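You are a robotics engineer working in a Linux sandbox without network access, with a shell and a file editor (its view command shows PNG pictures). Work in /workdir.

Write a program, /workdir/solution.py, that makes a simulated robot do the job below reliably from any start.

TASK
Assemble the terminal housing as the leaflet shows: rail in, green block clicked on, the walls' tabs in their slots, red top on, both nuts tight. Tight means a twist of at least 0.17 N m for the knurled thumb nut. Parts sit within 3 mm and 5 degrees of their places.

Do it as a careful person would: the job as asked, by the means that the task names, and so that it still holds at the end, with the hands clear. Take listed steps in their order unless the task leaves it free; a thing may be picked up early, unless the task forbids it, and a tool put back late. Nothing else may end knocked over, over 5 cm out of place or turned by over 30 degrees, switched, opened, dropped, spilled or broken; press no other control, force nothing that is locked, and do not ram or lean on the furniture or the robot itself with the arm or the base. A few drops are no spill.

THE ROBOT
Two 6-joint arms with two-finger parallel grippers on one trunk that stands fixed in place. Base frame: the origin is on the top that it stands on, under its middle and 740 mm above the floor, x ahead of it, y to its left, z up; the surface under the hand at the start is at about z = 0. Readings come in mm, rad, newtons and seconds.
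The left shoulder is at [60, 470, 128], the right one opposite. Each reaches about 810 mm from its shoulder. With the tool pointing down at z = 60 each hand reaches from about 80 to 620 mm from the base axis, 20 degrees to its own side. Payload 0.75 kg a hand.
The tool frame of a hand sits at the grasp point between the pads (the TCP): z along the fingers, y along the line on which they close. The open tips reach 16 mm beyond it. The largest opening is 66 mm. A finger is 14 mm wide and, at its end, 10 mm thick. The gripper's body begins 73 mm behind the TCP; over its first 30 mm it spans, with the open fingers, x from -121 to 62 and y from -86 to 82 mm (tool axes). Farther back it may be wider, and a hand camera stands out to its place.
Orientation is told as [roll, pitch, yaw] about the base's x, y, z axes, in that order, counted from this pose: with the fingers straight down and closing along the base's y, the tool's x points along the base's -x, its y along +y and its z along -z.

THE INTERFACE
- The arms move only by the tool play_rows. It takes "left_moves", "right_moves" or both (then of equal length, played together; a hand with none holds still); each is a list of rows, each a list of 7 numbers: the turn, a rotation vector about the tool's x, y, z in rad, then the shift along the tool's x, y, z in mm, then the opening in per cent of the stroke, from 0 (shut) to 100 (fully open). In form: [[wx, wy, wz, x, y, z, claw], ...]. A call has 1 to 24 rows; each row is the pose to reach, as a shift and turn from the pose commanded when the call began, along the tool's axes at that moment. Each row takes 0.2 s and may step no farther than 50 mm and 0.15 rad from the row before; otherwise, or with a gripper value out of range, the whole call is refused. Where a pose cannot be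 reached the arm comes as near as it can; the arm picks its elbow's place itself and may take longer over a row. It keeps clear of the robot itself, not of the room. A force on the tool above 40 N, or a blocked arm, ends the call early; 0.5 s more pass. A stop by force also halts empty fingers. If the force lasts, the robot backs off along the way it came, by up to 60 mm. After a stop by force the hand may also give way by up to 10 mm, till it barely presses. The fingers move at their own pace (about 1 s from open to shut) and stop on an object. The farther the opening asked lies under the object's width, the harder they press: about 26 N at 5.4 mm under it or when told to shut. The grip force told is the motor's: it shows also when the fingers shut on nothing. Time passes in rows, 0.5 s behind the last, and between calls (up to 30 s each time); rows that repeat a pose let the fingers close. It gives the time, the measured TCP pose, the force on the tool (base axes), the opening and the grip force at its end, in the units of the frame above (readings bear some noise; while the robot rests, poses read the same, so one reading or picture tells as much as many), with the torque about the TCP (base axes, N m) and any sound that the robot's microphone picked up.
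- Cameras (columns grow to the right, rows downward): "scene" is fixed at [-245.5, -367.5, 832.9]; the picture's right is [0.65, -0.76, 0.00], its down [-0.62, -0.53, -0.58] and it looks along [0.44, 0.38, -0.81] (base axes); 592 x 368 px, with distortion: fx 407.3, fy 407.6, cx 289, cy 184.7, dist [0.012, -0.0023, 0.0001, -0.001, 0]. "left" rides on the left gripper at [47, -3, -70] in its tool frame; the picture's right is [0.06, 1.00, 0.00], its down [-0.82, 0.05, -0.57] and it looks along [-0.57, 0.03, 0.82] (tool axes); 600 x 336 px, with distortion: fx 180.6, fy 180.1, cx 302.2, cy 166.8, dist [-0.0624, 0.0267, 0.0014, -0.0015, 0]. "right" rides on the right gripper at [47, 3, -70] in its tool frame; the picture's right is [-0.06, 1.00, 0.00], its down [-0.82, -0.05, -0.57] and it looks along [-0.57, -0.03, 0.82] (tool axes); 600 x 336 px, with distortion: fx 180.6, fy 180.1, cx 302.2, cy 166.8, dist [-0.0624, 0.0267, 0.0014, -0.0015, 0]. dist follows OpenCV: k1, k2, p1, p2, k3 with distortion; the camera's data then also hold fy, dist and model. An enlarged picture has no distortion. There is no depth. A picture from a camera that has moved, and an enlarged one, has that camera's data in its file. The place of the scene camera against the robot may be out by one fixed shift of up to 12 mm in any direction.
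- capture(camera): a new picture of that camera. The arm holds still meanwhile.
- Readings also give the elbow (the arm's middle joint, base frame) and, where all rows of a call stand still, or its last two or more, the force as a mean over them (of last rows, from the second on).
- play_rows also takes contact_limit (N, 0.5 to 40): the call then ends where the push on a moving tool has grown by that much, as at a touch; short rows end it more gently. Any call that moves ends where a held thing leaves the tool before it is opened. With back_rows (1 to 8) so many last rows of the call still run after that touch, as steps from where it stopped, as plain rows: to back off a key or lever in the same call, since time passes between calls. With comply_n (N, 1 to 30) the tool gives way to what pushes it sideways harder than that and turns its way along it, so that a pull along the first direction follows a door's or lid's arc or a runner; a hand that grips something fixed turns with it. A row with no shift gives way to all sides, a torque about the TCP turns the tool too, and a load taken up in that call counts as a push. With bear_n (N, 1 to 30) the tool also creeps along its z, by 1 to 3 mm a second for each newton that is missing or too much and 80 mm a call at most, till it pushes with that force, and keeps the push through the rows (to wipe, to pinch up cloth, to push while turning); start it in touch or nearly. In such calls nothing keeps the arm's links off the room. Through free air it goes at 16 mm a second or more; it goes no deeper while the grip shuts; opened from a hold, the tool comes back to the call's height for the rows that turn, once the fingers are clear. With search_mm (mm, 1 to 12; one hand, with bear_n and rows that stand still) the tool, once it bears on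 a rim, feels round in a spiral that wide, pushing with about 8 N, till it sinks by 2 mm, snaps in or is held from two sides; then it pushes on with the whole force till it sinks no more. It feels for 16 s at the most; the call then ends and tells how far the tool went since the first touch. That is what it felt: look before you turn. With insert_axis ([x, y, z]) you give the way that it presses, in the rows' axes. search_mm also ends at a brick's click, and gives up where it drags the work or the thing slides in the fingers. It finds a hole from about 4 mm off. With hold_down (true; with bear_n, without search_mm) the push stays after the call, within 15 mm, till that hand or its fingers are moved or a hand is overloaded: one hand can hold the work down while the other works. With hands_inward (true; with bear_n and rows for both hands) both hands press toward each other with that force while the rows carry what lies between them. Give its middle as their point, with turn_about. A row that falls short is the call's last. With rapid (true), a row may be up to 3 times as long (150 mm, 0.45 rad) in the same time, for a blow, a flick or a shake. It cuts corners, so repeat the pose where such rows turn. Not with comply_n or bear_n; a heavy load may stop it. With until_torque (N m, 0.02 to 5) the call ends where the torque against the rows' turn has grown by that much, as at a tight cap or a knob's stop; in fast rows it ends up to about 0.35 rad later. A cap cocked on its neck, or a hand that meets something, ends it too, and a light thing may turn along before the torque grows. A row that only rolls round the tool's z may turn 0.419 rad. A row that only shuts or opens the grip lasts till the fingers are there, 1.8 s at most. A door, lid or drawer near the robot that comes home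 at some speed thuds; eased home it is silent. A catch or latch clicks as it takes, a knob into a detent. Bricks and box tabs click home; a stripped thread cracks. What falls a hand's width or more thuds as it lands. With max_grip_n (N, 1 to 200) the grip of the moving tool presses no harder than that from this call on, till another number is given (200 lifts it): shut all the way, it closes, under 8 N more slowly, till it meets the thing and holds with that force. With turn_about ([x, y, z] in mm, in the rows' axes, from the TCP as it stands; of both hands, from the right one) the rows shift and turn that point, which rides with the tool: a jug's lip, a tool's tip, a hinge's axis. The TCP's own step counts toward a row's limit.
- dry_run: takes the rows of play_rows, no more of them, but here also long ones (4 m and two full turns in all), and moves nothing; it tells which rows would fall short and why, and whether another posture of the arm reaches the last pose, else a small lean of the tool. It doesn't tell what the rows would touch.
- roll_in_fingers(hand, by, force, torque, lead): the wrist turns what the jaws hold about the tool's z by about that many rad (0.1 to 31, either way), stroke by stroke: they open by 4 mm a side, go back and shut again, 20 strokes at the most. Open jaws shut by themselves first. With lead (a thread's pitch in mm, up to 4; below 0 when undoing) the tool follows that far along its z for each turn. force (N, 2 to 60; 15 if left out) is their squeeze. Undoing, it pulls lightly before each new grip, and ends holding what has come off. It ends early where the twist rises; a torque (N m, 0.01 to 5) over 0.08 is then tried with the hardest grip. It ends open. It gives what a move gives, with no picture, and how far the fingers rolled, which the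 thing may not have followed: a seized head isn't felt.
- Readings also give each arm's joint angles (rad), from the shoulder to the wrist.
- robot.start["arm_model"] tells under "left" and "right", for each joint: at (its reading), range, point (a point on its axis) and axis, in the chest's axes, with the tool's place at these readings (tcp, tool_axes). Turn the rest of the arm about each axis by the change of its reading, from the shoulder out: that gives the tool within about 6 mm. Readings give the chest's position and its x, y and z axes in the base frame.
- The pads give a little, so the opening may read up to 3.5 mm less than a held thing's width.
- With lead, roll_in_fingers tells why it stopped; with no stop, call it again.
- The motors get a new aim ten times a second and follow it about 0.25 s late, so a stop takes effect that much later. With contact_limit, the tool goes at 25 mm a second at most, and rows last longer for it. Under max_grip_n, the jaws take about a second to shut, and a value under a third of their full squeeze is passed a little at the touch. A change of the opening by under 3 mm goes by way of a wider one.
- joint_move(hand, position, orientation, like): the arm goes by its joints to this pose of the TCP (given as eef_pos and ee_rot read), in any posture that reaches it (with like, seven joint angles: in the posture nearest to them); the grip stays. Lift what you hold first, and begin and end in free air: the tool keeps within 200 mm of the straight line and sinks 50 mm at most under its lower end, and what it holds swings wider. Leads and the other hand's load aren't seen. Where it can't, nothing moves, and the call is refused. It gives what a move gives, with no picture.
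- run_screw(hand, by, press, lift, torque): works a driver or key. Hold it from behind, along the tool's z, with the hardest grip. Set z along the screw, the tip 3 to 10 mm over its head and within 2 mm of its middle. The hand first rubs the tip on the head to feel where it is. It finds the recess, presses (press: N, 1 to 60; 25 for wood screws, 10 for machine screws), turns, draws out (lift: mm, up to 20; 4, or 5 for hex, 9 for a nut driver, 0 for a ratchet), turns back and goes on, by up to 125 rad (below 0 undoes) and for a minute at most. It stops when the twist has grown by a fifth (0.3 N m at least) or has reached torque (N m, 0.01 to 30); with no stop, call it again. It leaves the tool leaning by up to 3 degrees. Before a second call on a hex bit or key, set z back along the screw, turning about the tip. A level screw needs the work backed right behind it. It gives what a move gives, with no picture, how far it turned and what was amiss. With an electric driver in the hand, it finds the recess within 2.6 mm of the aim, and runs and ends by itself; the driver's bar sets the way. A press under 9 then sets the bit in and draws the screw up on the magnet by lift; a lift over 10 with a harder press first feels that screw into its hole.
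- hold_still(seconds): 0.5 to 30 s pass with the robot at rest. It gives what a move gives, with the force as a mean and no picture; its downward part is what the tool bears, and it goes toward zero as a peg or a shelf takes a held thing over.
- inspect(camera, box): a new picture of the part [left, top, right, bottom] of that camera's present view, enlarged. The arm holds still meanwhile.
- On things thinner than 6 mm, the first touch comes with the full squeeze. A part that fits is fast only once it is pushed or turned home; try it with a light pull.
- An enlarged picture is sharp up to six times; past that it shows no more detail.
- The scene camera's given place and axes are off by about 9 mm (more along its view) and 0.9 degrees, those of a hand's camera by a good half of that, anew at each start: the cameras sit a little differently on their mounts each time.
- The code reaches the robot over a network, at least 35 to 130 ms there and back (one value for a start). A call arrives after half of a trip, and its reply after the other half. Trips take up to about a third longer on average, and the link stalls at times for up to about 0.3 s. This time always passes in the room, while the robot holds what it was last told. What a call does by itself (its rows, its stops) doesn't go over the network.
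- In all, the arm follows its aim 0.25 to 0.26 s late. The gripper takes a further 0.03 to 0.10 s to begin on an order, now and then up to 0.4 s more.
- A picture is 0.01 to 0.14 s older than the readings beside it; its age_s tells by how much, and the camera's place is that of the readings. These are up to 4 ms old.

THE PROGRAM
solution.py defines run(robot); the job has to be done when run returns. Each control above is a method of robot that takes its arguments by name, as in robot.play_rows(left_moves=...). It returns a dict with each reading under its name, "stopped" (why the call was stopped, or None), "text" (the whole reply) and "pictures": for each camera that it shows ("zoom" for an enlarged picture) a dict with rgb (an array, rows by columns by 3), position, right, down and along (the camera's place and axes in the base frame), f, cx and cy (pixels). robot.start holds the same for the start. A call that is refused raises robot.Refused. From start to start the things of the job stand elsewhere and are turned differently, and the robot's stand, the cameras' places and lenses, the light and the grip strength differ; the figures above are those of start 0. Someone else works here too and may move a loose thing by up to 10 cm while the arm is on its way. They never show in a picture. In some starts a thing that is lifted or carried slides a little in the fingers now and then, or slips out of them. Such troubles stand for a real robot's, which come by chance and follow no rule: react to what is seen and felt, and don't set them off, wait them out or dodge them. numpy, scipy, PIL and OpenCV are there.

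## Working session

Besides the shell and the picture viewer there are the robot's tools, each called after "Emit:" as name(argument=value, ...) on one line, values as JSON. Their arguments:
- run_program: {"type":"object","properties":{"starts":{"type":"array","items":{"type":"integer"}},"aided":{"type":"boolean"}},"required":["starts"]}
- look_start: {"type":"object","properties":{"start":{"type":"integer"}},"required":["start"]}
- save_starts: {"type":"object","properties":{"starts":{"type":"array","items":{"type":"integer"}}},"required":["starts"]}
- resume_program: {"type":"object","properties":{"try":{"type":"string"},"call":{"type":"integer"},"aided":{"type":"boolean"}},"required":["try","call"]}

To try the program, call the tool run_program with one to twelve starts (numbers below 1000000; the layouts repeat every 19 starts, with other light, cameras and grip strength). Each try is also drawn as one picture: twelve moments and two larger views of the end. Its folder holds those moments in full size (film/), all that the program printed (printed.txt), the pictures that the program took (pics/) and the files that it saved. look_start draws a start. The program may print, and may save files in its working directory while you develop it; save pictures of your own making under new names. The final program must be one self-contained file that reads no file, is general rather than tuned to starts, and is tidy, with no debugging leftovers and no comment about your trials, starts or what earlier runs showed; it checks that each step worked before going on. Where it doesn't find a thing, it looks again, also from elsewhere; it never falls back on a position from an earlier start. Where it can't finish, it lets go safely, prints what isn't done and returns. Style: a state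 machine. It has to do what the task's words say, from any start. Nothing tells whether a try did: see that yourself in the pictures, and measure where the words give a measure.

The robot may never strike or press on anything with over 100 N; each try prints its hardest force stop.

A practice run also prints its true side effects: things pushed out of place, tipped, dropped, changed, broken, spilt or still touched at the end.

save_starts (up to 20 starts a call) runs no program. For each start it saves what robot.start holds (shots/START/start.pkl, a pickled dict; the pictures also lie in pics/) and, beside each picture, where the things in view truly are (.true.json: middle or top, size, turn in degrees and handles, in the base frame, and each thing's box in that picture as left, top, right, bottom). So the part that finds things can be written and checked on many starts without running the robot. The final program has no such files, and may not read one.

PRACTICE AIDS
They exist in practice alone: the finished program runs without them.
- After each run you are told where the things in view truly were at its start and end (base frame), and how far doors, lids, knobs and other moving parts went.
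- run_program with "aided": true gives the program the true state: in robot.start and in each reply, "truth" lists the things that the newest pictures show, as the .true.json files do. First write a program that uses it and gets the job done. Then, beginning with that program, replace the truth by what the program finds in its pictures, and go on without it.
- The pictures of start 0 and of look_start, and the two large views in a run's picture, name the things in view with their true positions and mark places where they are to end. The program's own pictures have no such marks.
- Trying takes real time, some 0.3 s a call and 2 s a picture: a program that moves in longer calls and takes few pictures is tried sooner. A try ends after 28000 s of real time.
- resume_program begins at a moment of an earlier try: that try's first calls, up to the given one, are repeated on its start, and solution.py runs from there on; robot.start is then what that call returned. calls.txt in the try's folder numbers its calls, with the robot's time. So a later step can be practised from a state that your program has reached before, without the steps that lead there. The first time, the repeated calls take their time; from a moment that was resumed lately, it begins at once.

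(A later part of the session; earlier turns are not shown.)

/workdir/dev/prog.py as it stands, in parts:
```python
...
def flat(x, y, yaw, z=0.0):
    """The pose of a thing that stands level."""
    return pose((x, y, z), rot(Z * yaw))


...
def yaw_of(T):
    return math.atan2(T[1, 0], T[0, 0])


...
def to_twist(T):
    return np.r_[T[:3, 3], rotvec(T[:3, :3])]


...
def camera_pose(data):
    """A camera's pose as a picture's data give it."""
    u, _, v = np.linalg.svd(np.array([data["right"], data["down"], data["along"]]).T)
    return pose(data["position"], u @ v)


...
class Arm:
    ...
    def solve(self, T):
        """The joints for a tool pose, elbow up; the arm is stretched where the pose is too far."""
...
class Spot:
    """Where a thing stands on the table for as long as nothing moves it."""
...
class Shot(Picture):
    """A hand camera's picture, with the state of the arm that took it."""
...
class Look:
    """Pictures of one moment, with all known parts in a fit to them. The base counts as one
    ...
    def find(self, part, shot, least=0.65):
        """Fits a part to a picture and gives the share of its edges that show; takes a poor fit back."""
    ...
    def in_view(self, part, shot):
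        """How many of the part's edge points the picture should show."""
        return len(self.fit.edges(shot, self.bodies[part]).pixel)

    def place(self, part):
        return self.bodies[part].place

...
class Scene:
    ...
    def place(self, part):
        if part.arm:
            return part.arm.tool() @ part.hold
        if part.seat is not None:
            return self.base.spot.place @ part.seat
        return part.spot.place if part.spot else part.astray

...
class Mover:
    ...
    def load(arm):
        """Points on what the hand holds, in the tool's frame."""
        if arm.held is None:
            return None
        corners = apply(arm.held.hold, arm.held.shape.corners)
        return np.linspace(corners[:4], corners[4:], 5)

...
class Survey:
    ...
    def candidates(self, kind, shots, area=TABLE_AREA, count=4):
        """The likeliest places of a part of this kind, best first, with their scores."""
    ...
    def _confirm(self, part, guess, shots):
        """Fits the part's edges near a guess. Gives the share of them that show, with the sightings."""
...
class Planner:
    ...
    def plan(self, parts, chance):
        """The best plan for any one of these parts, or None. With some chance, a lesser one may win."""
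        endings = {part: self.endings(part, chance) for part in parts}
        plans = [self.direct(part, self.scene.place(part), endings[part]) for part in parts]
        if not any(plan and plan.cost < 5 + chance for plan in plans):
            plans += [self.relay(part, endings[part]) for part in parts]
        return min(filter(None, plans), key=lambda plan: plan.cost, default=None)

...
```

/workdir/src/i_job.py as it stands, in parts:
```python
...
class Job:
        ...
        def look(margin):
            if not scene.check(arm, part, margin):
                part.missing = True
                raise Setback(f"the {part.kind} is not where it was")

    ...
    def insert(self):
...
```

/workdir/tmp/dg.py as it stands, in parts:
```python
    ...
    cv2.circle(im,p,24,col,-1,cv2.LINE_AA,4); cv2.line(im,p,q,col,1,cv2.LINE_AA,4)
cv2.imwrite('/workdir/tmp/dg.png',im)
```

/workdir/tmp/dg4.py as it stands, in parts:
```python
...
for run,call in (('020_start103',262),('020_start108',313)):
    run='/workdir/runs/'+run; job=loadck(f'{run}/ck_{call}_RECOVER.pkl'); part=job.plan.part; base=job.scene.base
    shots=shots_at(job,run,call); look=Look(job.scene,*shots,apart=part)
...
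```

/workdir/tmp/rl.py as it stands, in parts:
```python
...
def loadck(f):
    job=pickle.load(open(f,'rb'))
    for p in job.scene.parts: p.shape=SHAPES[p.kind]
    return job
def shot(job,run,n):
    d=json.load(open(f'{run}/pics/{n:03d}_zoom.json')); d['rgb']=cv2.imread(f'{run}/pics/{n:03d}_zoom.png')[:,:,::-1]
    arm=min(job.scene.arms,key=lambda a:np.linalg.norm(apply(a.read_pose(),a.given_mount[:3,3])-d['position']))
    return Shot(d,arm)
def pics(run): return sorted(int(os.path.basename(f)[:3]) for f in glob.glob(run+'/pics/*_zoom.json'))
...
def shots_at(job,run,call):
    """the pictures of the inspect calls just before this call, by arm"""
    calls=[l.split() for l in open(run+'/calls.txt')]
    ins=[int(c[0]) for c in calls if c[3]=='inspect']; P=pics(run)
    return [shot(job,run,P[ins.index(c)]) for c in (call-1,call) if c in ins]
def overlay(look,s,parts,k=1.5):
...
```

Emit:
run_program(starts=[109,110,111,112,113,114,115,116,117,118,119,120])

```text
start 109: the program ran to its end; ended at 1034 s after 597 calls; force stops 0; side effects: none; picture: runs/021_start109/film.png
truly, at the start (base frame, mm): slotted housing base middle [245.0, 28.0, 40.0], turned -85.0 degrees; top hat rail middle [405.0, -53.0, 10.0], turned 79.0 degrees; bent housing wall middle [105.0, 227.0, 32.0], turned 115.0 degrees; bent housing wall middle [390.0, 306.0, 32.0], turned -45.0 degrees; housing top middle [144.0, -203.0, 15.0], turned -75.0 degrees; terminal block middle [490.0, 165.0, 16.0], turned 68.0 degrees; knurled thumb nut middle [517.0, 57.0, 8.0], turned 36.0 degrees; knurled thumb nut middle [431.0, -207.0, 8.0], turned -18.0 degrees; housing leaflet middle [665.0, 9.0, 133.0], turned -93.0 degrees
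truly, at the end (base frame, mm): slotted housing base middle [245.0, 27.0, 40.0], turned -86.0 degrees; top hat rail middle [244.0, 27.0, 26.0], turned 95.0 degrees; bent housing wall middle [267.0, 29.0, 40.0], turned 94.0 degrees; bent housing wall middle [222.0, 25.0, 40.0], turned -86.0 degrees; housing top middle [245.0, 26.0, 78.0], turned -86.0 degrees; terminal block middle [244.0, 27.0, 42.0], turned 94.0 degrees; knurled thumb nut middle [241.0, 82.0, 80.0], turned 154.0 degrees; knurled thumb nut middle [249.0, -28.0, 80.0], turned 148.0 degrees
SEARCH: a wall is not to be seen
CHOOSE: no wall within reach
A nut is turned with 0.25 N m.
A nut is turned with 0.28 N m.
The housing is assembled and both nuts are tight.

start 110: the program ran to its end; ended at 980 s after 544 calls; force stops 0; side effects: none; picture: runs/021_start110/film.png
truly, at the start (base frame, mm): slotted housing base middle [237.0, 9.0, 40.0], turned 134.0 degrees; top hat rail middle [413.0, -433.0, 10.0], turned 69.0 degrees; bent housing wall middle [197.0, 270.0, 32.0], turned -22.0 degrees; bent housing wall middle [441.0, 329.0, 32.0], turned -13.0 degrees; housing top middle [175.0, -245.0, 15.0], turned -3.0 degrees; terminal block middle [314.0, -172.0, 16.0], turned 30.0 degrees; knurled thumb nut middle [371.0, 245.0, 8.0], turned -92.0 degrees; knurled thumb nut middle [471.0, 40.0, 8.0], turned 80.0 degrees; housing leaflet middle [675.0, 8.0, 133.0], turned -89.0 degrees
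truly, at the end (base frame, mm): slotted housing base middle [235.0, 10.0, 40.0], turned 132.0 degrees; top hat rail middle [234.0, 9.0, 26.0], turned 132.0 degrees; bent housing wall middle [252.0, 25.0, 40.0], turned 132.0 degrees; bent housing wall middle [218.0, -5.0, 40.0], turned -48.0 degrees; housing top middle [235.0, 11.0, 78.0], turned 132.0 degrees; terminal block middle [234.0, 9.0, 42.0], turned 132.0 degrees; knurled thumb nut middle [198.0, 51.0, 80.0], turned 26.0 degrees; knurled thumb nut middle [271.0, -31.0, 80.0], turned 82.0 degrees
A nut is turned with 0.27 N m.
A nut is turned with 0.36 N m.
The housing is assembled and both nuts are tight.

start 111: the program ran to its end; ended at 1149 s after 665 calls; force stops 0; side effects: none; picture: runs/021_start111/film.png
truly, at the start (base frame, mm): slotted housing base middle [326.0, 124.0, 40.0], turned 140.0 degrees; top hat rail middle [569.0, -254.0, 10.0], turned -152.0 degrees; bent housing wall middle [499.0, 147.0, 32.0], turned 99.0 degrees; bent housing wall middle [331.0, 337.0, 32.0], turned -78.0 degrees; housing top middle [148.0, -248.0, 15.0], turned 98.0 degrees; terminal block middle [384.0, -92.0, 16.0], turned -151.0 degrees; knurled thumb nut middle [292.0, -80.0, 8.0], turned -122.0 degrees; knurled thumb nut middle [461.0, -72.0, 8.0], turned -58.0 degrees; housing leaflet middle [660.0, 52.0, 133.0], turned -88.0 degrees
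truly, at the end (base frame, mm): slotted housing base middle [324.0, 124.0, 40.0], turned 140.0 degrees; top hat rail middle [325.0, 124.0, 26.0], turned -40.0 degrees; bent housing wall middle [339.0, 141.0, 40.0], turned 140.0 degrees; bent housing wall middle [310.0, 107.0, 40.0], turned -40.0 degrees; housing top middle [324.0, 124.0, 78.0], turned 140.0 degrees; terminal block middle [325.0, 124.0, 42.0], turned -40.0 degrees; knurled thumb nut middle [367.0, 88.0, 80.0], turned -1.0 degrees; knurled thumb nut middle [282.0, 159.0, 80.0], turned 64.0 degrees
INSERT: the base does not show
A nut is turned with 0.32 N m.
A nut is turned with 0.31 N m.
The housing is assembled and both nuts are tight.

start 112: the program ran to its end; ended at 965 s after 561 calls; force stops 0; side effects: none; picture: runs/021_start112/film.png
truly, at the start (base frame, mm): slotted housing base middle [193.0, 2.0, 40.0], turned -88.0 degrees; top hat rail middle [230.0, -245.0, 10.0], turned 161.0 degrees; bent housing wall middle [94.0, 209.0, 32.0], turned 140.0 degrees; bent housing wall middle [301.0, 197.0, 32.0], turned -167.0 degrees; housing top middle [28.0, -189.0, 15.0], turned -171.0 degrees; terminal block middle [203.0, -126.0, 16.0], turned 179.0 degrees; knurled thumb nut middle [373.0, 126.0, 8.0], turned 102.0 degrees; knurled thumb nut middle [360.0, 67.0, 8.0], turned -171.0 degrees; housing leaflet middle [508.0, -87.0, 133.0], turned -91.0 degrees
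truly, at the end (base frame, mm): slotted housing base middle [194.0, 6.0, 40.0], turned -88.0 degrees; top hat rail middle [194.0, 5.0, 26.0], turned -88.0 degrees; bent housing wall middle [217.0, 7.0, 40.0], turned 92.0 degrees; bent housing wall middle [171.0, 5.0, 40.0], turned -88.0 degrees; housing top middle [194.0, 5.0, 78.0], turned -88.0 degrees; terminal block middle [194.0, 5.0, 42.0], turned -88.0 degrees; knurled thumb nut middle [196.0, -49.0, 80.0], turned 16.0 degrees; knurled thumb nut middle [192.0, 61.0, 80.0], turned -50.0 degrees; housing leaflet middle [508.0, -87.0, 133.0], turned -91.0 degrees
FETCH: the wall is not where it was
A nut is turned with 0.27 N m.
A nut is turned with 0.37 N m.
The housing is assembled and both nuts are tight.

start 113: the program ran to its end; ended at 968 s after 547 calls; force stops 0; side effects: none; picture: runs/021_start113/film.png
truly, at the start (base frame, mm): slotted housing base middle [229.0, 22.0, 40.0], turned -99.0 degrees; top hat rail middle [423.0, -336.0, 10.0], turned -157.0 degrees; bent housing wall middle [225.0, 277.0, 32.0], turned -167.0 degrees; bent housing wall middle [402.0, 137.0, 32.0], turned -9.0 degrees; housing top middle [212.0, -259.0, 15.0], turned 46.0 degrees; terminal block middle [411.0, 267.0, 16.0], turned -59.0 degrees; knurled thumb nut middle [106.0, 27.0, 8.0], turned 163.0 degrees; knurled thumb nut middle [401.0, -227.0, 8.0], turned -109.0 degrees; housing leaflet middle [614.0, 109.0, 133.0], turned -89.0 degrees
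truly, at the end (base frame, mm): slotted housing base middle [227.0, 22.0, 40.0], turned -98.0 degrees; top hat rail middle [226.0, 23.0, 26.0], turned -98.0 degrees; bent housing wall middle [249.0, 19.0, 40.0], turned 82.0 degrees; bent housing wall middle [204.0, 26.0, 40.0], turned -98.0 degrees; housing top middle [226.0, 22.0, 78.0], turned 81.0 degrees; terminal block middle [226.0, 23.0, 42.0], turned -98.0 degrees; knurled thumb nut middle [219.0, -32.0, 80.0], turned -32.0 degrees; knurled thumb nut middle [235.0, 76.0, 80.0], turned 37.0 degrees
A nut is turned with 0.29 N m.
A nut is turned with 0.28 N m.
The housing is assembled and both nuts are tight.

start 114: the program ran to its end; ended at 392 s after 189 calls; force stops 0; side effects: none; picture: runs/021_start114/film.png
truly, at the start (base frame, mm): slotted housing base middle [231.0, -4.0, 40.0], turned -88.0 degrees; top hat rail middle [231.0, -355.0, 10.0], turned 180.0 degrees; bent housing wall middle [242.0, 253.0, 32.0], turned -73.0 degrees; bent housing wall middle [340.0, 225.0, 32.0], turned 96.0 degrees; housing top middle [319.0, -222.0, 15.0], turned 178.0 degrees; terminal block middle [371.0, -60.0, 16.0], turned -147.0 degrees; knurled thumb nut middle [66.0, -220.0, 8.0], turned -99.0 degrees; knurled thumb nut middle [315.0, -141.0, 8.0], turned -92.0 degrees; housing leaflet middle [595.0, -59.0, 133.0], turned -93.0 degrees
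truly, at the end (base frame, mm): slotted housing base middle [231.0, -4.0, 40.0], turned -88.0 degrees; top hat rail middle [230.0, -404.0, 10.0], turned 177.0 degrees; bent housing wall middle [242.0, 253.0, 32.0], turned -73.0 degrees; bent housing wall middle [340.0, 225.0, 32.0], turned 96.0 degrees; housing top middle [319.0, -222.0, 15.0], turned 178.0 degrees; terminal block middle [371.0, -60.0, 16.0], turned -147.0 degrees; knurled thumb nut middle [66.0, -220.0, 8.0], turned -99.0 degrees; knurled thumb nut middle [315.0, -141.0, 8.0], turned -92.0 degrees
FETCH: stopped in row 11 (right hand): the held thing left the tool; the commanded pose is now the measured one
The rail slipped from the right hand.
FETCH: the rail is not where it was
FETCH: the rail is not where it was
FETCH: the rail is not where it was
FETCH: the rail is not where it was
FETCH: the rail is not where it was
FETCH: the rail is not where it was
FETCH: the rail is not where it was
FETCH: the rail is not where it was
FETCH: the rail is not where it was
FETCH: the rail is not where it was
FETCH: the rail is not where it was
FETCH: the rail is not where it was
FETCH: the rail is not where it was
Not done: rail, block, wall, wall, top, nut, nut

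start 115: the program ran to its end; ended at 1036 s after 562 calls; force stops 0; side effects: none; picture: runs/021_start115/film.png
truly, at the start (base frame, mm): slotted housing base middle [203.0, 6.0, 40.0], turned -70.0 degrees; top hat rail middle [333.0, -182.0, 10.0], turned -118.0 degrees; bent housing wall middle [233.0, 267.0, 32.0], turned -121.0 degrees; bent housing wall middle [429.0, 321.0, 32.0], turned 30.0 degrees; housing top middle [150.0, -238.0, 15.0], turned 28.0 degrees; terminal block middle [389.0, 107.0, 16.0], turned -94.0 degrees; knurled thumb nut middle [426.0, -214.0, 8.0], turned -136.0 degrees; knurled thumb nut middle [326.0, 89.0, 8.0], turned -66.0 degrees; housing leaflet middle [571.0, 27.0, 133.0], turned -94.0 degrees
truly, at the end (base frame, mm): slotted housing base middle [200.0, 6.0, 40.0], turned -71.0 degrees; top hat rail middle [201.0, 7.0, 26.0], turned -71.0 degrees; bent housing wall middle [222.0, 14.0, 40.0], turned 109.0 degrees; bent housing wall middle [179.0, 0.0, 40.0], turned -72.0 degrees; housing top middle [200.0, 6.0, 78.0], turned 109.0 degrees; terminal block middle [201.0, 7.0, 42.0], turned -71.0 degrees; knurled thumb nut middle [218.0, -46.0, 80.0], turned -98.0 degrees; knurled thumb nut middle [183.0, 59.0, 80.0], turned 34.0 degrees
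FETCH: the rail is not where it was
A nut is turned with 0.33 N m.
A nut is turned with 0.26 N m.
The housing is assembled and both nuts are tight.

start 116: the program ran to its end; ended at 1037 s after 586 calls; force stops 0; side effects: none; picture: runs/021_start116/film.png
truly, at the start (base frame, mm): slotted housing base middle [305.0, 71.0, 40.0], turned -95.0 degrees; top hat rail middle [502.0, -141.0, 10.0], turned -173.0 degrees; bent housing wall middle [154.0, 265.0, 32.0], turned 144.0 degrees; bent housing wall middle [391.0, 398.0, 32.0], turned 115.0 degrees; housing top middle [188.0, -236.0, 15.0], turned 5.0 degrees; terminal block middle [372.0, 247.0, 16.0], turned -76.0 degrees; knurled thumb nut middle [101.0, 14.0, 8.0], turned -18.0 degrees; knurled thumb nut middle [201.0, 12.0, 8.0], turned 110.0 degrees; housing leaflet middle [598.0, 128.0, 133.0], turned -98.0 degrees
truly, at the end (base frame, mm): slotted housing base middle [304.0, 72.0, 40.0], turned -95.0 degrees; top hat rail middle [304.0, 71.0, 26.0], turned -95.0 degrees; bent housing wall middle [327.0, 69.0, 40.0], turned 85.0 degrees; bent housing wall middle [281.0, 73.0, 40.0], turned -95.0 degrees; housing top middle [304.0, 71.0, 78.0], turned 85.0 degrees; terminal block middle [304.0, 71.0, 42.0], turned -95.0 degrees; knurled thumb nut middle [299.0, 17.0, 80.0], turned 30.0 degrees; knurled thumb nut middle [309.0, 126.0, 80.0], turned -4.0 degrees; housing leaflet middle [598.0, 128.0, 133.0], turned -98.0 degrees
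FETCH: the block is not where it was
BRING: stopped in row 8 (left hand): the held thing left the tool; the commanded pose is now the measured one
The block slipped from the left hand.
A nut is turned with 0.25 N m.
A nut is turned with 0.32 N m.
The housing is assembled and both nuts are tight.

start 117: the program ran to its end; ended at 953 s after 539 calls; force stops 0; side effects: none; picture: runs/021_start117/film.png
truly, at the start (base frame, mm): slotted housing base middle [179.0, -10.0, 40.0], turned -106.0 degrees; top hat rail middle [432.0, -305.0, 10.0], turned -54.0 degrees; bent housing wall middle [318.0, 97.0, 32.0], turned 105.0 degrees; bent housing wall middle [313.0, 301.0, 32.0], turned -64.0 degrees; housing top middle [182.0, -282.0, 15.0], turned -32.0 degrees; terminal block middle [124.0, 271.0, 16.0], turned -77.0 degrees; knurled thumb nut middle [291.0, -112.0, 8.0], turned 87.0 degrees; knurled thumb nut middle [83.0, 146.0, 8.0], turned -50.0 degrees; housing leaflet middle [545.0, -4.0, 133.0], turned -91.0 degrees
truly, at the end (base frame, mm): slotted housing base middle [179.0, -11.0, 40.0], turned -105.0 degrees; top hat rail middle [179.0, -10.0, 26.0], turned 74.0 degrees; bent housing wall middle [201.0, -17.0, 40.0], turned 75.0 degrees; bent housing wall middle [157.0, -5.0, 40.0], turned -105.0 degrees; housing top middle [179.0, -12.0, 78.0], turned 75.0 degrees; knurled thumb nut middle [165.0, -64.0, 80.0], turned -136.0 degrees; knurled thumb nut middle [194.0, 42.0, 80.0], turned 92.0 degrees
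FETCH: the block is not where it was
A nut is turned with 0.32 N m.
A nut is turned with 0.25 N m.
The housing is assembled and both nuts are tight.

start 118: the program ran to its end; ended at 1014 s after 556 calls; force stops 0; side effects: none; picture: runs/021_start118/film.png
truly, at the start (base frame, mm): slotted housing base middle [249.0, -13.0, 40.0], turned -74.0 degrees; top hat rail middle [288.0, -228.0, 10.0], turned -75.0 degrees; bent housing wall middle [226.0, 210.0, 32.0], turned -105.0 degrees; bent housing wall middle [397.0, 232.0, 32.0], turned -21.0 degrees; housing top middle [108.0, -309.0, 15.0], turned -126.0 degrees; terminal block middle [97.0, 170.0, 16.0], turned -158.0 degrees; knurled thumb nut middle [307.0, 139.0, 8.0], turned 62.0 degrees; knurled thumb nut middle [60.0, -94.0, 8.0], turned 123.0 degrees; housing leaflet middle [568.0, -130.0, 133.0], turned -87.0 degrees
truly, at the end (base frame, mm): slotted housing base middle [249.0, -12.0, 40.0], turned -75.0 degrees; top hat rail middle [249.0, -11.0, 26.0], turned -75.0 degrees; bent housing wall middle [272.0, -6.0, 40.0], turned 105.0 degrees; bent housing wall middle [227.0, -17.0, 40.0], turned -75.0 degrees; housing top middle [249.0, -11.0, 78.0], turned -75.0 degrees; knurled thumb nut middle [235.0, 41.0, 80.0], turned 151.0 degrees; knurled thumb nut middle [264.0, -65.0, 80.0], turned -163.0 degrees; housing leaflet middle [568.0, -130.0, 133.0], turned -87.0 degrees
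BRING: the base does not show
A nut is turned with 0.26 N m.
A nut is turned with 0.28 N m.
The housing is assembled and both nuts are tight.

start 119: the program ran to its end; ended at 1004 s after 589 calls; force stops 0; side effects: none; picture: runs/021_start119/film.png
truly, at the start (base frame, mm): slotted housing base middle [270.0, -66.0, 40.0], turned 88.0 degrees; top hat rail middle [242.0, -323.0, 10.0], turned -44.0 degrees; bent housing wall middle [112.0, 241.0, 32.0], turned -101.0 degrees; bent housing wall middle [349.0, 162.0, 32.0], turned -49.0 degrees; housing top middle [54.0, -267.0, 15.0], turned 33.0 degrees; terminal block middle [389.0, -164.0, 16.0], turned 34.0 degrees; knurled thumb nut middle [348.0, -241.0, 8.0], turned 152.0 degrees; knurled thumb nut middle [113.0, -117.0, 8.0], turned 53.0 degrees; housing leaflet middle [564.0, -28.0, 133.0], turned -89.0 degrees
truly, at the end (base frame, mm): slotted housing base middle [267.0, -67.0, 40.0], turned 88.0 degrees; top hat rail middle [267.0, -68.0, 26.0], turned 88.0 degrees; bent housing wall middle [290.0, -68.0, 40.0], turned 88.0 degrees; bent housing wall middle [244.0, -66.0, 40.0], turned -92.0 degrees; housing top middle [267.0, -68.0, 78.0], turned 88.0 degrees; knurled thumb nut middle [265.0, -122.0, 80.0], turned -61.0 degrees; knurled thumb nut middle [269.0, -12.0, 80.0], turned 180.0 degrees
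FETCH: the block is not where it was
A nut is turned with 0.26 N m.
A nut is turned with 0.25 N m.
The housing is assembled and both nuts are tight.

start 120: the program ran to its end; ended at 1038 s after 584 calls; force stops 0; side effects: none; picture: runs/021_start120/film.png
truly, at the start (base frame, mm): slotted housing base middle [261.0, 63.0, 40.0], turned 158.0 degrees; top hat rail middle [413.0, -76.0, 10.0], turned -170.0 degrees; bent housing wall middle [263.0, 239.0, 32.0], turned -123.0 degrees; bent housing wall middle [432.0, 436.0, 32.0], turned -71.0 degrees; housing top middle [137.0, -235.0, 15.0], turned -166.0 degrees; terminal block middle [491.0, 189.0, 16.0], turned -42.0 degrees; knurled thumb nut middle [193.0, -119.0, 8.0], turned 33.0 degrees; knurled thumb nut middle [493.0, -186.0, 8.0], turned 177.0 degrees; housing leaflet middle [680.0, 122.0, 133.0], turned -89.0 degrees
truly, at the end (base frame, mm): slotted housing base middle [217.0, 29.0, 40.0], turned 113.0 degrees; top hat rail middle [216.0, 30.0, 26.0], turned -67.0 degrees; bent housing wall middle [238.0, 38.0, 40.0], turned 113.0 degrees; bent housing wall middle [196.0, 21.0, 40.0], turned -67.0 degrees; housing top middle [216.0, 29.0, 78.0], turned 113.0 degrees; terminal block middle [216.0, 30.0, 42.0], turned -67.0 degrees; knurled thumb nut middle [196.0, 80.0, 80.0], turned 46.0 degrees; knurled thumb nut middle [239.0, -22.0, 86.0], turned -169.0 degrees
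A nut is turned with 0.25 N m.
BRING: the base does not show
SEARCH: a base is not to be seen
SEARCH: a base is not to be seen
SEARCH: a base is not to be seen
The left hand did not get clear: stopped in row 4 (left hand): the held thing left the tool; the commanded pose is now the measured one
Not done: nut
```

```bash
cd /workdir; grep -v settle runs/021_start114/notes.txt | awk '$1>=68 && $1<=100' | cut -c1-120; echo; grep -v 'settle\|turn ' runs/021_start120/notes.txt | awk '$1>=425' | cut -c1-150 | head -50
```

```text
69 grip 34.40 33.50 [-0.5 -0.2 0.0]
70 !! FETCH stopped in row 11 (right hand): the held thing left the tool; the commanded pose is now the measured one
70 == RECOVER
74 == CHOOSE
74 == SEARCH
77 locate rail 0.00  
79 locate rail 0.00  
81 locate rail 0.70 [238.1 -402.6] 176.78
81 == CHOOSE
81 == FETCH rail right 1.16 
83 check rail right 0.00 [-0.0 -0.0 -0.0 -0.0 0.0 -0.0]
83 !! FETCH the rail is not where it was
83 == RECOVER
86 == CHOOSE
86 == SEARCH
88 locate rail 0.00  
90 locate rail 0.00  
92 locate rail 0.74 [238.8 -402.9] 176.91
92 == CHOOSE
92 == FETCH rail right 2.09 
95 check rail right 0.00 [0.0 0.0 0.0 -0.0 -0.0 0.0]
95 !! FETCH the rail is not where it was
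95 == RECOVER
98 == CHOOSE
98 == SEARCH

438 tighten 0.07 [0.19 0.20 0.12 0.16 0.23 0.20 0.25 0.24] 21.30
438 == RELEASE
442 == VERIFY
444 relate nut 1 [93.1 78.7] [100.0 96.8] [0.3 0.4 0.2 -0.3 -0.1 0.0] base [0.3 -0.5 0.2]
444 sits [0.3 0.4 0.2 -0.3 -0.1 0.0]
444 verified nut [0.3 0.4 0.2 -0.3 -0.1 0.0]
444 == CHOOSE
444 == FETCH nut right 4.95 stage
447 check nut right 1.00 [-0.4 -0.0 0.1 0.0 -0.0 -0.0]
449 check nut right 1.00 [0.1 -0.2 0.3 0.0 -0.0 -0.0]
452 check nut right 0.99 [0.1 -0.1 0.3 0.0 -0.0 -0.0]
456 grip 21.20 33.10 [1.2 0.6 -0.5]
457 == STAGE
460 hold nut 0.95 [1.2 -0.0 -1.3 -0.2 -0.6 0.0]
463 staged 0.40
464 hold nut 0.98 [0.2 0.0 -0.3 0.0 -0.1 -0.0]
468 == CHOOSE
468 == FETCH nut left 0.88 
471 check nut left 1.00 [0.5 2.3 0.1 0.0 -0.0 0.0]
473 check nut left 1.00 [-0.2 0.2 0.1 -0.0 0.0 -0.0]
476 check nut left 1.00 [0.1 -0.2 0.0 -0.0 -0.0 0.0]
478 grip 22.60 33.10 [-0.8 -0.5 -0.1]
479 == BRING
480 hold nut 0.98 [-1.7 0.1 2.6 0.1 1.2 0.0]
484 relate nut 1 [93.4 96.6] [100.0 100.0] [0.8 0.9 1.2 -0.6 -0.4 0.2] base [-0.2 0.6 -0.2]
484 == ALIGN
487 relate nut 1 [95.4 98.2] [100.0 100.0] [0.1 -0.0 0.4 -0.7 -0.5 0.1] base [-0.0 0.2 -0.1]
490 aligned [0.1 -0.5 0.7]
490 == INSERT
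491 in 6.41 [-0.3 -0.2]
491 == THREAD
494 thread 6.42 6.02 6.99 2.59
495 == CHOOSE
495 == BRING
496 hold nut 0.98 [-0.4 -0.4 -0.3 0.2 0.3 -0.0]
502 relate nut 1 [0.0 0.0] [100.0 100.0] [-0.2 -0.4 -4.0 -1.2 -0.7 0.0] base [0.0 0.0 0.0]
502 relate nut 3 [0.0 0.0] [100.0 100.0] [0.2 -1.2 -4.8 -2.6 -1.4 0.0] base [0.0 0.0 -0.0]
502 relate nut 6 [0.0 0.0] [100.0 100.0] [0.3 -1.3 -4.9 -2.7 -1.5 -0.0] base [0.0 0.0 -0.0]
502 !! BRING the base does not show
502 == RECOVER
505 == CHOOSE
505 == SEARCH
508 locate base 0.00  
510 locate base 0.00  
519 locate base 0.00  
529 locate base 0.00  
529 !! SEARCH a base is not to be seen
529 == RECOVER
531 == CHOOSE
531 == SEARCH
```

```bash
cd /workdir && python3 - <<'EOF'
import cv2,numpy as np,glob
def pic(run,call):
    calls=[l.split() for l in open(run+'/calls.txt')]; ins=[int(c[0]) for c in calls if c[3]=='inspect']
    P=sorted(glob.glob(run+'/pics/*_zoom.png')); return P[ins.index(call)]
a=[pic('runs/021_start120',c) for c in (486,501,508)]+[pic('runs/021_start114',83)]
ims=[cv2.imread(f) for f in a]
cv2.imwrite('tmp/m.png',np.vstack([np.hstack(ims[:2]),np.hstack(ims[2:])]))
EOF
grep -h "thread" runs/02[01]_*/notes.txt | awk '{printf "%.1f/%.1f/%.1f ", $3,$4-$3,$5-$3}'
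```

```text
6.3/-1.1/-1.1 6.2/-1.2/-1.0 6.5/-1.1/-1.0 6.4/-0.9/-0.7 5.5/-0.9/-0.4 6.6/-1.1/-1.0 6.2/-1.3/-1.3 7.8/-2.0/-1.9 6.5/-1.2/-1.0 5.8/-1.1/-0.9 6.2/-0.4/-0.2 8.0/-0.4/2.8 7.0/-0.9/-0.6 6.8/-0.8/-0.6 6.0/-1.3/-1.0 6.7/-1.2/-1.1 8.4/-1.9/-1.8 6.1/-1.0/-0.5 6.8/-1.1/-1.0 7.1/-0.9/-1.1 6.1/-0.5/-0.4 6.2/-1.1/-1.0 6.1/-0.7/-0.7 6.2/-0.9/-0.9 9.4/-1.6/-1.2 6.1/-1.2/-1.2 6.6/-1.3/-1.3 6.2/-0.8/-0.7 6.8/-0.4/-0.3 7.5/-0.6/-0.1 5.6/-0.7/-0.6 6.3/-1.1/-0.9 6.5/-1.3/-1.2 6.4/-0.8/-0.8 7.3/-1.0/-0.9 6.5/-1.0/-1.0 6.9/-0.8/-0.8 6.2/-0.8/-0.7 6.4/-0.4/0.6 
```

View /workdir/tmp/m.png

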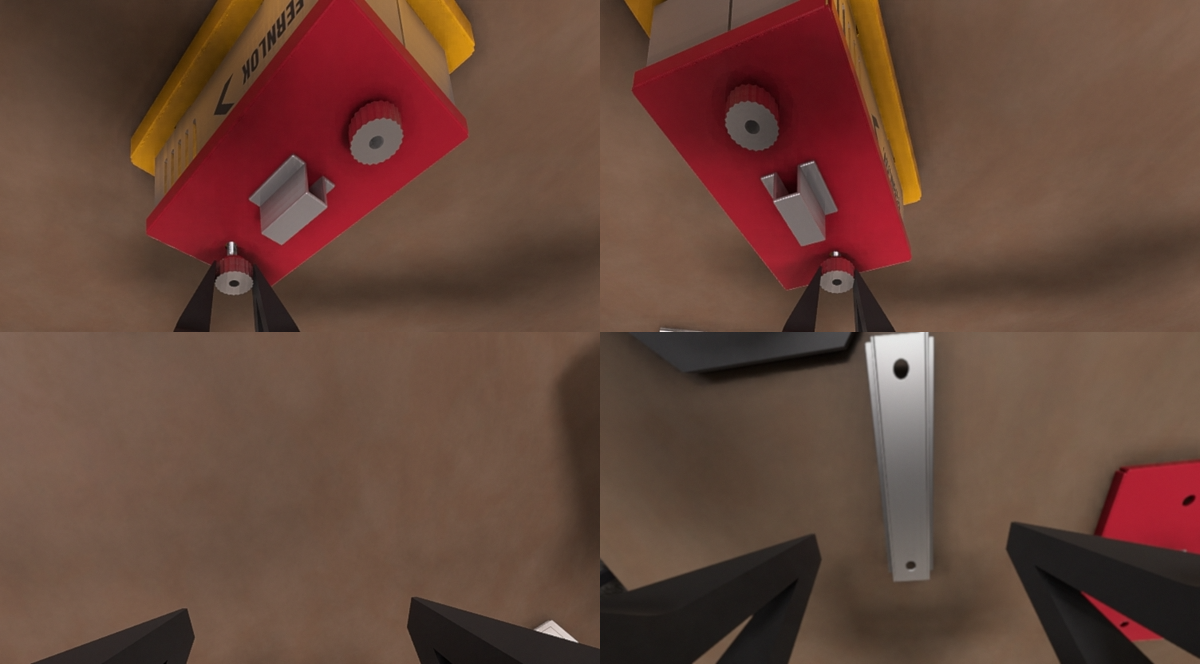

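```bash
cd /workdir && for s in 109 111 112 115 116 117 118 119; do echo "# $s"; grep -v 'settle\|turn \|==' runs/021_start$s/notes.txt | grep -B2 -A2 '!!' | cut -c1-135; done 2>&1 | grep -v '^--' | head -80; grep -h -A9 "thread" runs/02[01]_*/notes.txt | grep stroke | awk '{printf "%.1f ", $3}'
```

```text
# 109
81 locate wall 0.00  
100 locate wall 0.00  
100 !! SEARCH a wall is not to be seen
104 check rail right 1.00 [0.1 -0.5 -0.3 0.0 0.0 -0.1]
106 check rail right 0.99 [0.2 0.1 -0.4 0.0 -0.0 0.0]
217 sits [-0.4 0.1 -0.0 0.1 0.1 -0.1]
217 verified wall [-0.4 0.1 -0.0 0.1 0.1 -0.1]
217 !! CHOOSE no wall within reach
239 locate wall 1.00 [96.5 225.2] 115.51
241 check wall left 1.00 [-0.5 0.6 0.7 -0.0 -0.0 0.1]
# 111
307 relate top 3 [0.0 0.0] [96.6 92.8] [-0.7 0.4 0.7 0.3 0.2 0.1] base [0.0 0.0 0.0]
307 relate top 6 [0.0 0.0] [96.9 94.0] [-0.7 0.4 0.7 0.3 0.2 0.1] base [0.0 0.0 0.0]
307 !! INSERT the base does not show
312 locate base 0.93 [326.3 123.5] 139.86
313 hold top 0.91 [-1.1 -1.0 -1.0 -0.0 -0.0 -0.1]
# 112
142 check wall left 0.98 [1.2 0.2 1.0 -0.1 0.1 -0.2]
144 check wall left 0.00 [-0.0 -0.0 -0.0 -0.0 0.0 -0.0]
144 !! FETCH the wall is not where it was
149 locate wall 0.98 [5.3 208.1] 139.26
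151 check wall left 1.00 [-0.2 -0.6 -0.0 -0.1 0.0 0.0]
# 115
66 check rail right 0.96 [1.0 -0.2 -0.6 0.0 0.1 -0.0]
68 check rail right 0.00 [0.0 0.0 -0.0 -0.0 -0.0 -0.0]
68 !! FETCH the rail is not where it was
73 locate rail 0.98 [280.5 -223.1] 62.89
75 check rail right 0.96 [0.4 0.3 -0.3 0.0 0.0 -0.0]
# 116
106 check block left 1.00 [0.2 0.3 0.7 0.0 0.0 -0.0]
108 check block left 0.00 [-0.0 0.0 0.0 0.0 0.0 0.0]
108 !! FETCH the block is not where it was
113 locate block 1.00 [377.6 191.3] 98.81
116 check block left 1.00 [0.1 -0.4 0.8 -0.0 0.0 -0.0]
124 grip 43.00 25.90 [-0.4 0.2 -0.7]
126 hold block 0.98 [0.1 0.0 -0.9 -0.0 0.2 -0.0]
127 !! BRING stopped in row 8 (left hand): the held thing left the tool; the commanded pose is now the measured one
134 locate block 1.00 [341.3 189.9] 121.21
136 check block left 1.00 [-0.2 -0.2 0.5 0.0 -0.0 0.0]
# 117
101 check block left 1.00 [-0.0 -0.4 1.1 -0.0 -0.1 -0.0]
103 check block left 0.00 [0.0 0.0 0.0 0.0 0.0 -0.0]
103 !! FETCH the block is not where it was
109 locate block 1.00 [202.1 249.5] 117.52
112 check block left 1.00 [0.2 0.0 0.8 -0.0 -0.0 -0.1]
# 118
238 relate top 3 [0.0 0.0] [96.1 97.6] [6.5 1.3 0.3 0.9 -23.1 -0.4] base [0.0 0.0 -0.0]
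238 relate top 6 [0.0 0.0] [95.7 97.6] [6.5 1.3 0.3 0.9 -23.1 -0.4] base [0.0 0.0 -0.0]
238 !! BRING the base does not show
244 locate base 0.80 [259.2 -18.6] 104.67
245 hold top 0.91 [3.9 0.1 3.4 -0.4 -22.3 0.2]
# 119
103 check block right 1.00 [-0.2 -0.4 0.9 -0.0 -0.0 -0.1]
105 check block right 0.00 [-0.0 -0.0 -0.0 -0.0 -0.0 0.0]
105 !! FETCH the block is not where it was
110 locate block 0.99 [378.1 -67.9] 36.64
112 check block right 1.00 [-0.3 -0.7 0.5 -0.0 -0.0 -0.1]
5.9 5.5 6.2 5.2 5.4 5.6 5.7 5.5 5.9 5.7 5.4 5.5 5.9 6.1 6.2 6.0 5.6 5.6 5.7 5.8 5.6 5.5 6.7 5.7 5.8 5.6 6.5 6.0 5.3 5.7 5.6 5.5 5.7 5.9 5.8 5.8 
```

```bash
cd /workdir && python3 - <<'EOF'
import cv2,numpy as np
a=cv2.imread('runs/021_start111/look_307.jpg'); b=cv2.imread('runs/021_start118/look_238.jpg')
cv2.imwrite('tmp/m.png',cv2.resize(np.hstack([a[:,:900],b[:,:900]]),None,fx=.7,fy=.7,interpolation=cv2.INTER_AREA))
EOF
grep -v 'settle\|turn \|==' runs/021_start111/notes.txt | awk '$1>=290 && $1<=330' | cut -c1-135;  grep locate runs/021_start109/notes.txt | cut -c1-60
```

```text
291 grip 15.90 33.70 [0.6 -0.5 -0.3]
293 hold top 0.89 [0.0 0.3 0.2 0.3 0.1 -0.1]
298 relate top 1 [87.1 0.0] [94.4 91.4] [0.4 -1.0 -0.2 0.4 -0.0 0.1] base [-0.1 0.2 0.0]
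301 relate top 1 [82.1 0.0] [95.6 96.8] [0.0 0.1 0.0 0.1 0.1 0.1] base [-0.0 0.1 -0.0]
302 aligned [-0.2 -0.5 -0.1]
303 in 2.11 [1.3 0.4]
304 press 4 -0.49 [1.7 0.1] []
305 press 9 -0.78 [1.8 0.2] []
307 relate top 1 [0.0 0.0] [97.5 94.0] [-0.7 0.3 0.7 0.3 0.2 0.1] base [0.0 0.0 0.0]
307 relate top 3 [0.0 0.0] [96.6 92.8] [-0.7 0.4 0.7 0.3 0.2 0.1] base [0.0 0.0 0.0]
307 relate top 6 [0.0 0.0] [96.9 94.0] [-0.7 0.4 0.7 0.3 0.2 0.1] base [0.0 0.0 0.0]
307 !! INSERT the base does not show
312 locate base 0.93 [326.3 123.5] 139.86
313 hold top 0.91 [-1.1 -1.0 -1.0 -0.0 -0.0 -0.1]
317 relate top 1 [87.7 0.0] [99.2 91.4] [0.3 0.5 -0.4 0.1 0.0 0.1] base [-0.1 -0.1 0.0]
320 relate top 1 [94.1 0.0] [98.2 90.8] [-0.2 0.0 0.2 0.0 0.1 -0.1] base [0.0 -0.0 -0.0]
321 aligned [0.3 -0.4 0.1]
322 in 3.84 [0.8 1.0]
323 press 4 1.03 [1.1 1.0] []
324 press 9 0.04 [0.4 0.8] []
326 relate top 1 [93.1 0.0] [93.4 88.7] [-0.1 -0.2 0.0 0.3 0.1 0.1] base [-0.0 0.2 -0.1]
326 sits [0.4 -0.9 0.1 0.3 -0.1 0.2]
20 locate base 1.00 [246.5 22.1] 99.31
22 locate base 1.00 [236.9 27.9] 96.18
25 locate base 0.99 [238.2 36.8] 95.35
27 locate base 1.00 [245.6 27.5] 94.93
27 locate leaflet 1.00 [661.9 10.5] -91.76
61 locate leaflet 1.00 [656.1 9.5] -93.05
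61 locate rail 0.99 [397.0 -53.8] 78.95
61 locate block 1.00 [481.3 166.1] 68.05
61 locate wall 0.98 [380.4 306.5] -44.30
61 locate wall 0.00  
61 locate top 1.00 [137.0 -204.8] 105.39
61 locate nut 1.00 [424.0 -207.0] -0.00
61 locate nut 1.00 [507.8 58.2] -0.00
81 locate wall 0.00  
100 locate wall 0.00  
239 locate wall 1.00 [96.5 225.2] 115.51
```

View /workdir/tmp/m.png

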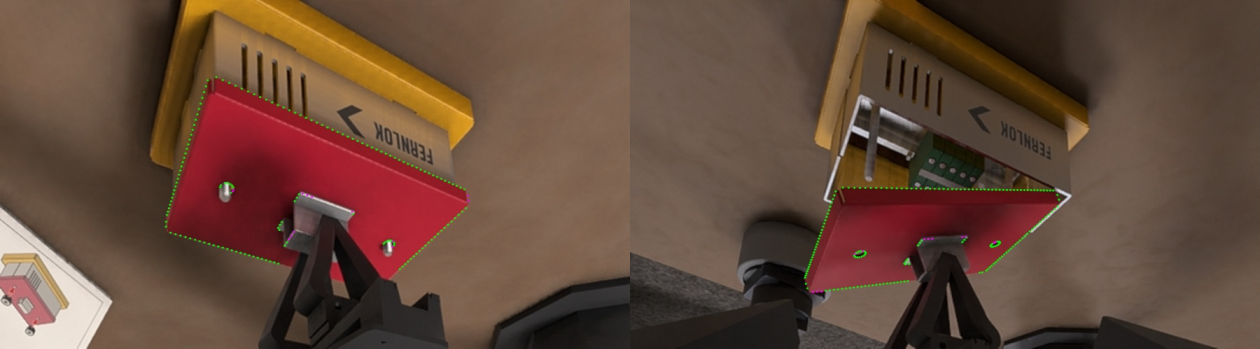

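```bash
cd /workdir && cat > tmp/dg5.py <<'EOF'
import sys; sys.path.insert(0,'/workdir/tmp')
from rl import *
run='/workdir/runs/021_start111'; call=307
job=loadck(f'{run}/ck_{call}_RECOVER.pkl'); part=job.plan.part; base=job.scene.base
shots=shots_at(job,run,call); look=Look(job.scene,*shots,apart=part)
print([[look.find(t,s,0.1) for t in (base,part)] for s in shots[:1]], to_twist(inv(base.spot.place)@look.place(base))*[1,1,1,57,57,57])
ims=[overlay(look,shots[0],[base],1.6)[:400,150:850]]
run='/workdir/runs/021_start109'
job=loadck(sorted(glob.glob(f'{run}/ck_*_CHOOSE.pkl'))[0]); sc=job.scene
part=[p for p in sc.parts if p.lost][0]
S=[]
for n in pics(run)[:8]:
    d=json.load(open(f'{run}/pics/{n:03d}_zoom.json')); d['rgb']=cv2.imread(f'{run}/pics/{n:03d}_zoom.png')[:,:,::-1]
    arm=sc.arms[0 if len(S)<4 else 1]; s=Shot(d,arm); s.q=arm.solve(camera_pose(d)@inv(arm.given_mount)); s.width=66; S.append(s)
for g,score in job.finder.candidates('wall',S,count=6):
    print(g[:2,3],round(yaw_of(g)/DEG),round(float(score),2),job.finder._confirm(part,g,S)[0])
part.put(spot=Spot(flat(96.5,225.2,115.5*DEG),2,.02))
k=int(np.argmax([Look(sc,s).in_view(part,s) for s in S])); look=Look(sc,S[k]); print([Look(sc,s).in_view(part,s) for s in S],look.find(part,S[k],.1))
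ims.append(cv2.resize(overlay(look,S[k],[part],1.5),(714,400)))
cv2.imwrite('/workdir/tmp/dg.png',np.hstack(ims))
EOF
python3 tmp/dg5.py
```

```text
[[0.38937037405232144, 0.9748552139130072]] [-0.   0.  -0.  -0.   0.  -0.1]
[ 505.  -112.5] 88 0.77 0.0
[507.5 -57.5] 88 0.76 0.0
[ 545. -130.] -92 0.76 0.0
[512.5 110. ] 88 0.75 0.0
[ 547.5 -100. ] -92 0.74 0.0
[552.5  87.5] -92 0.74 0.0
[287, 233, 0, 0, 0, 0, 0, 0] 0.9989425902327076
```

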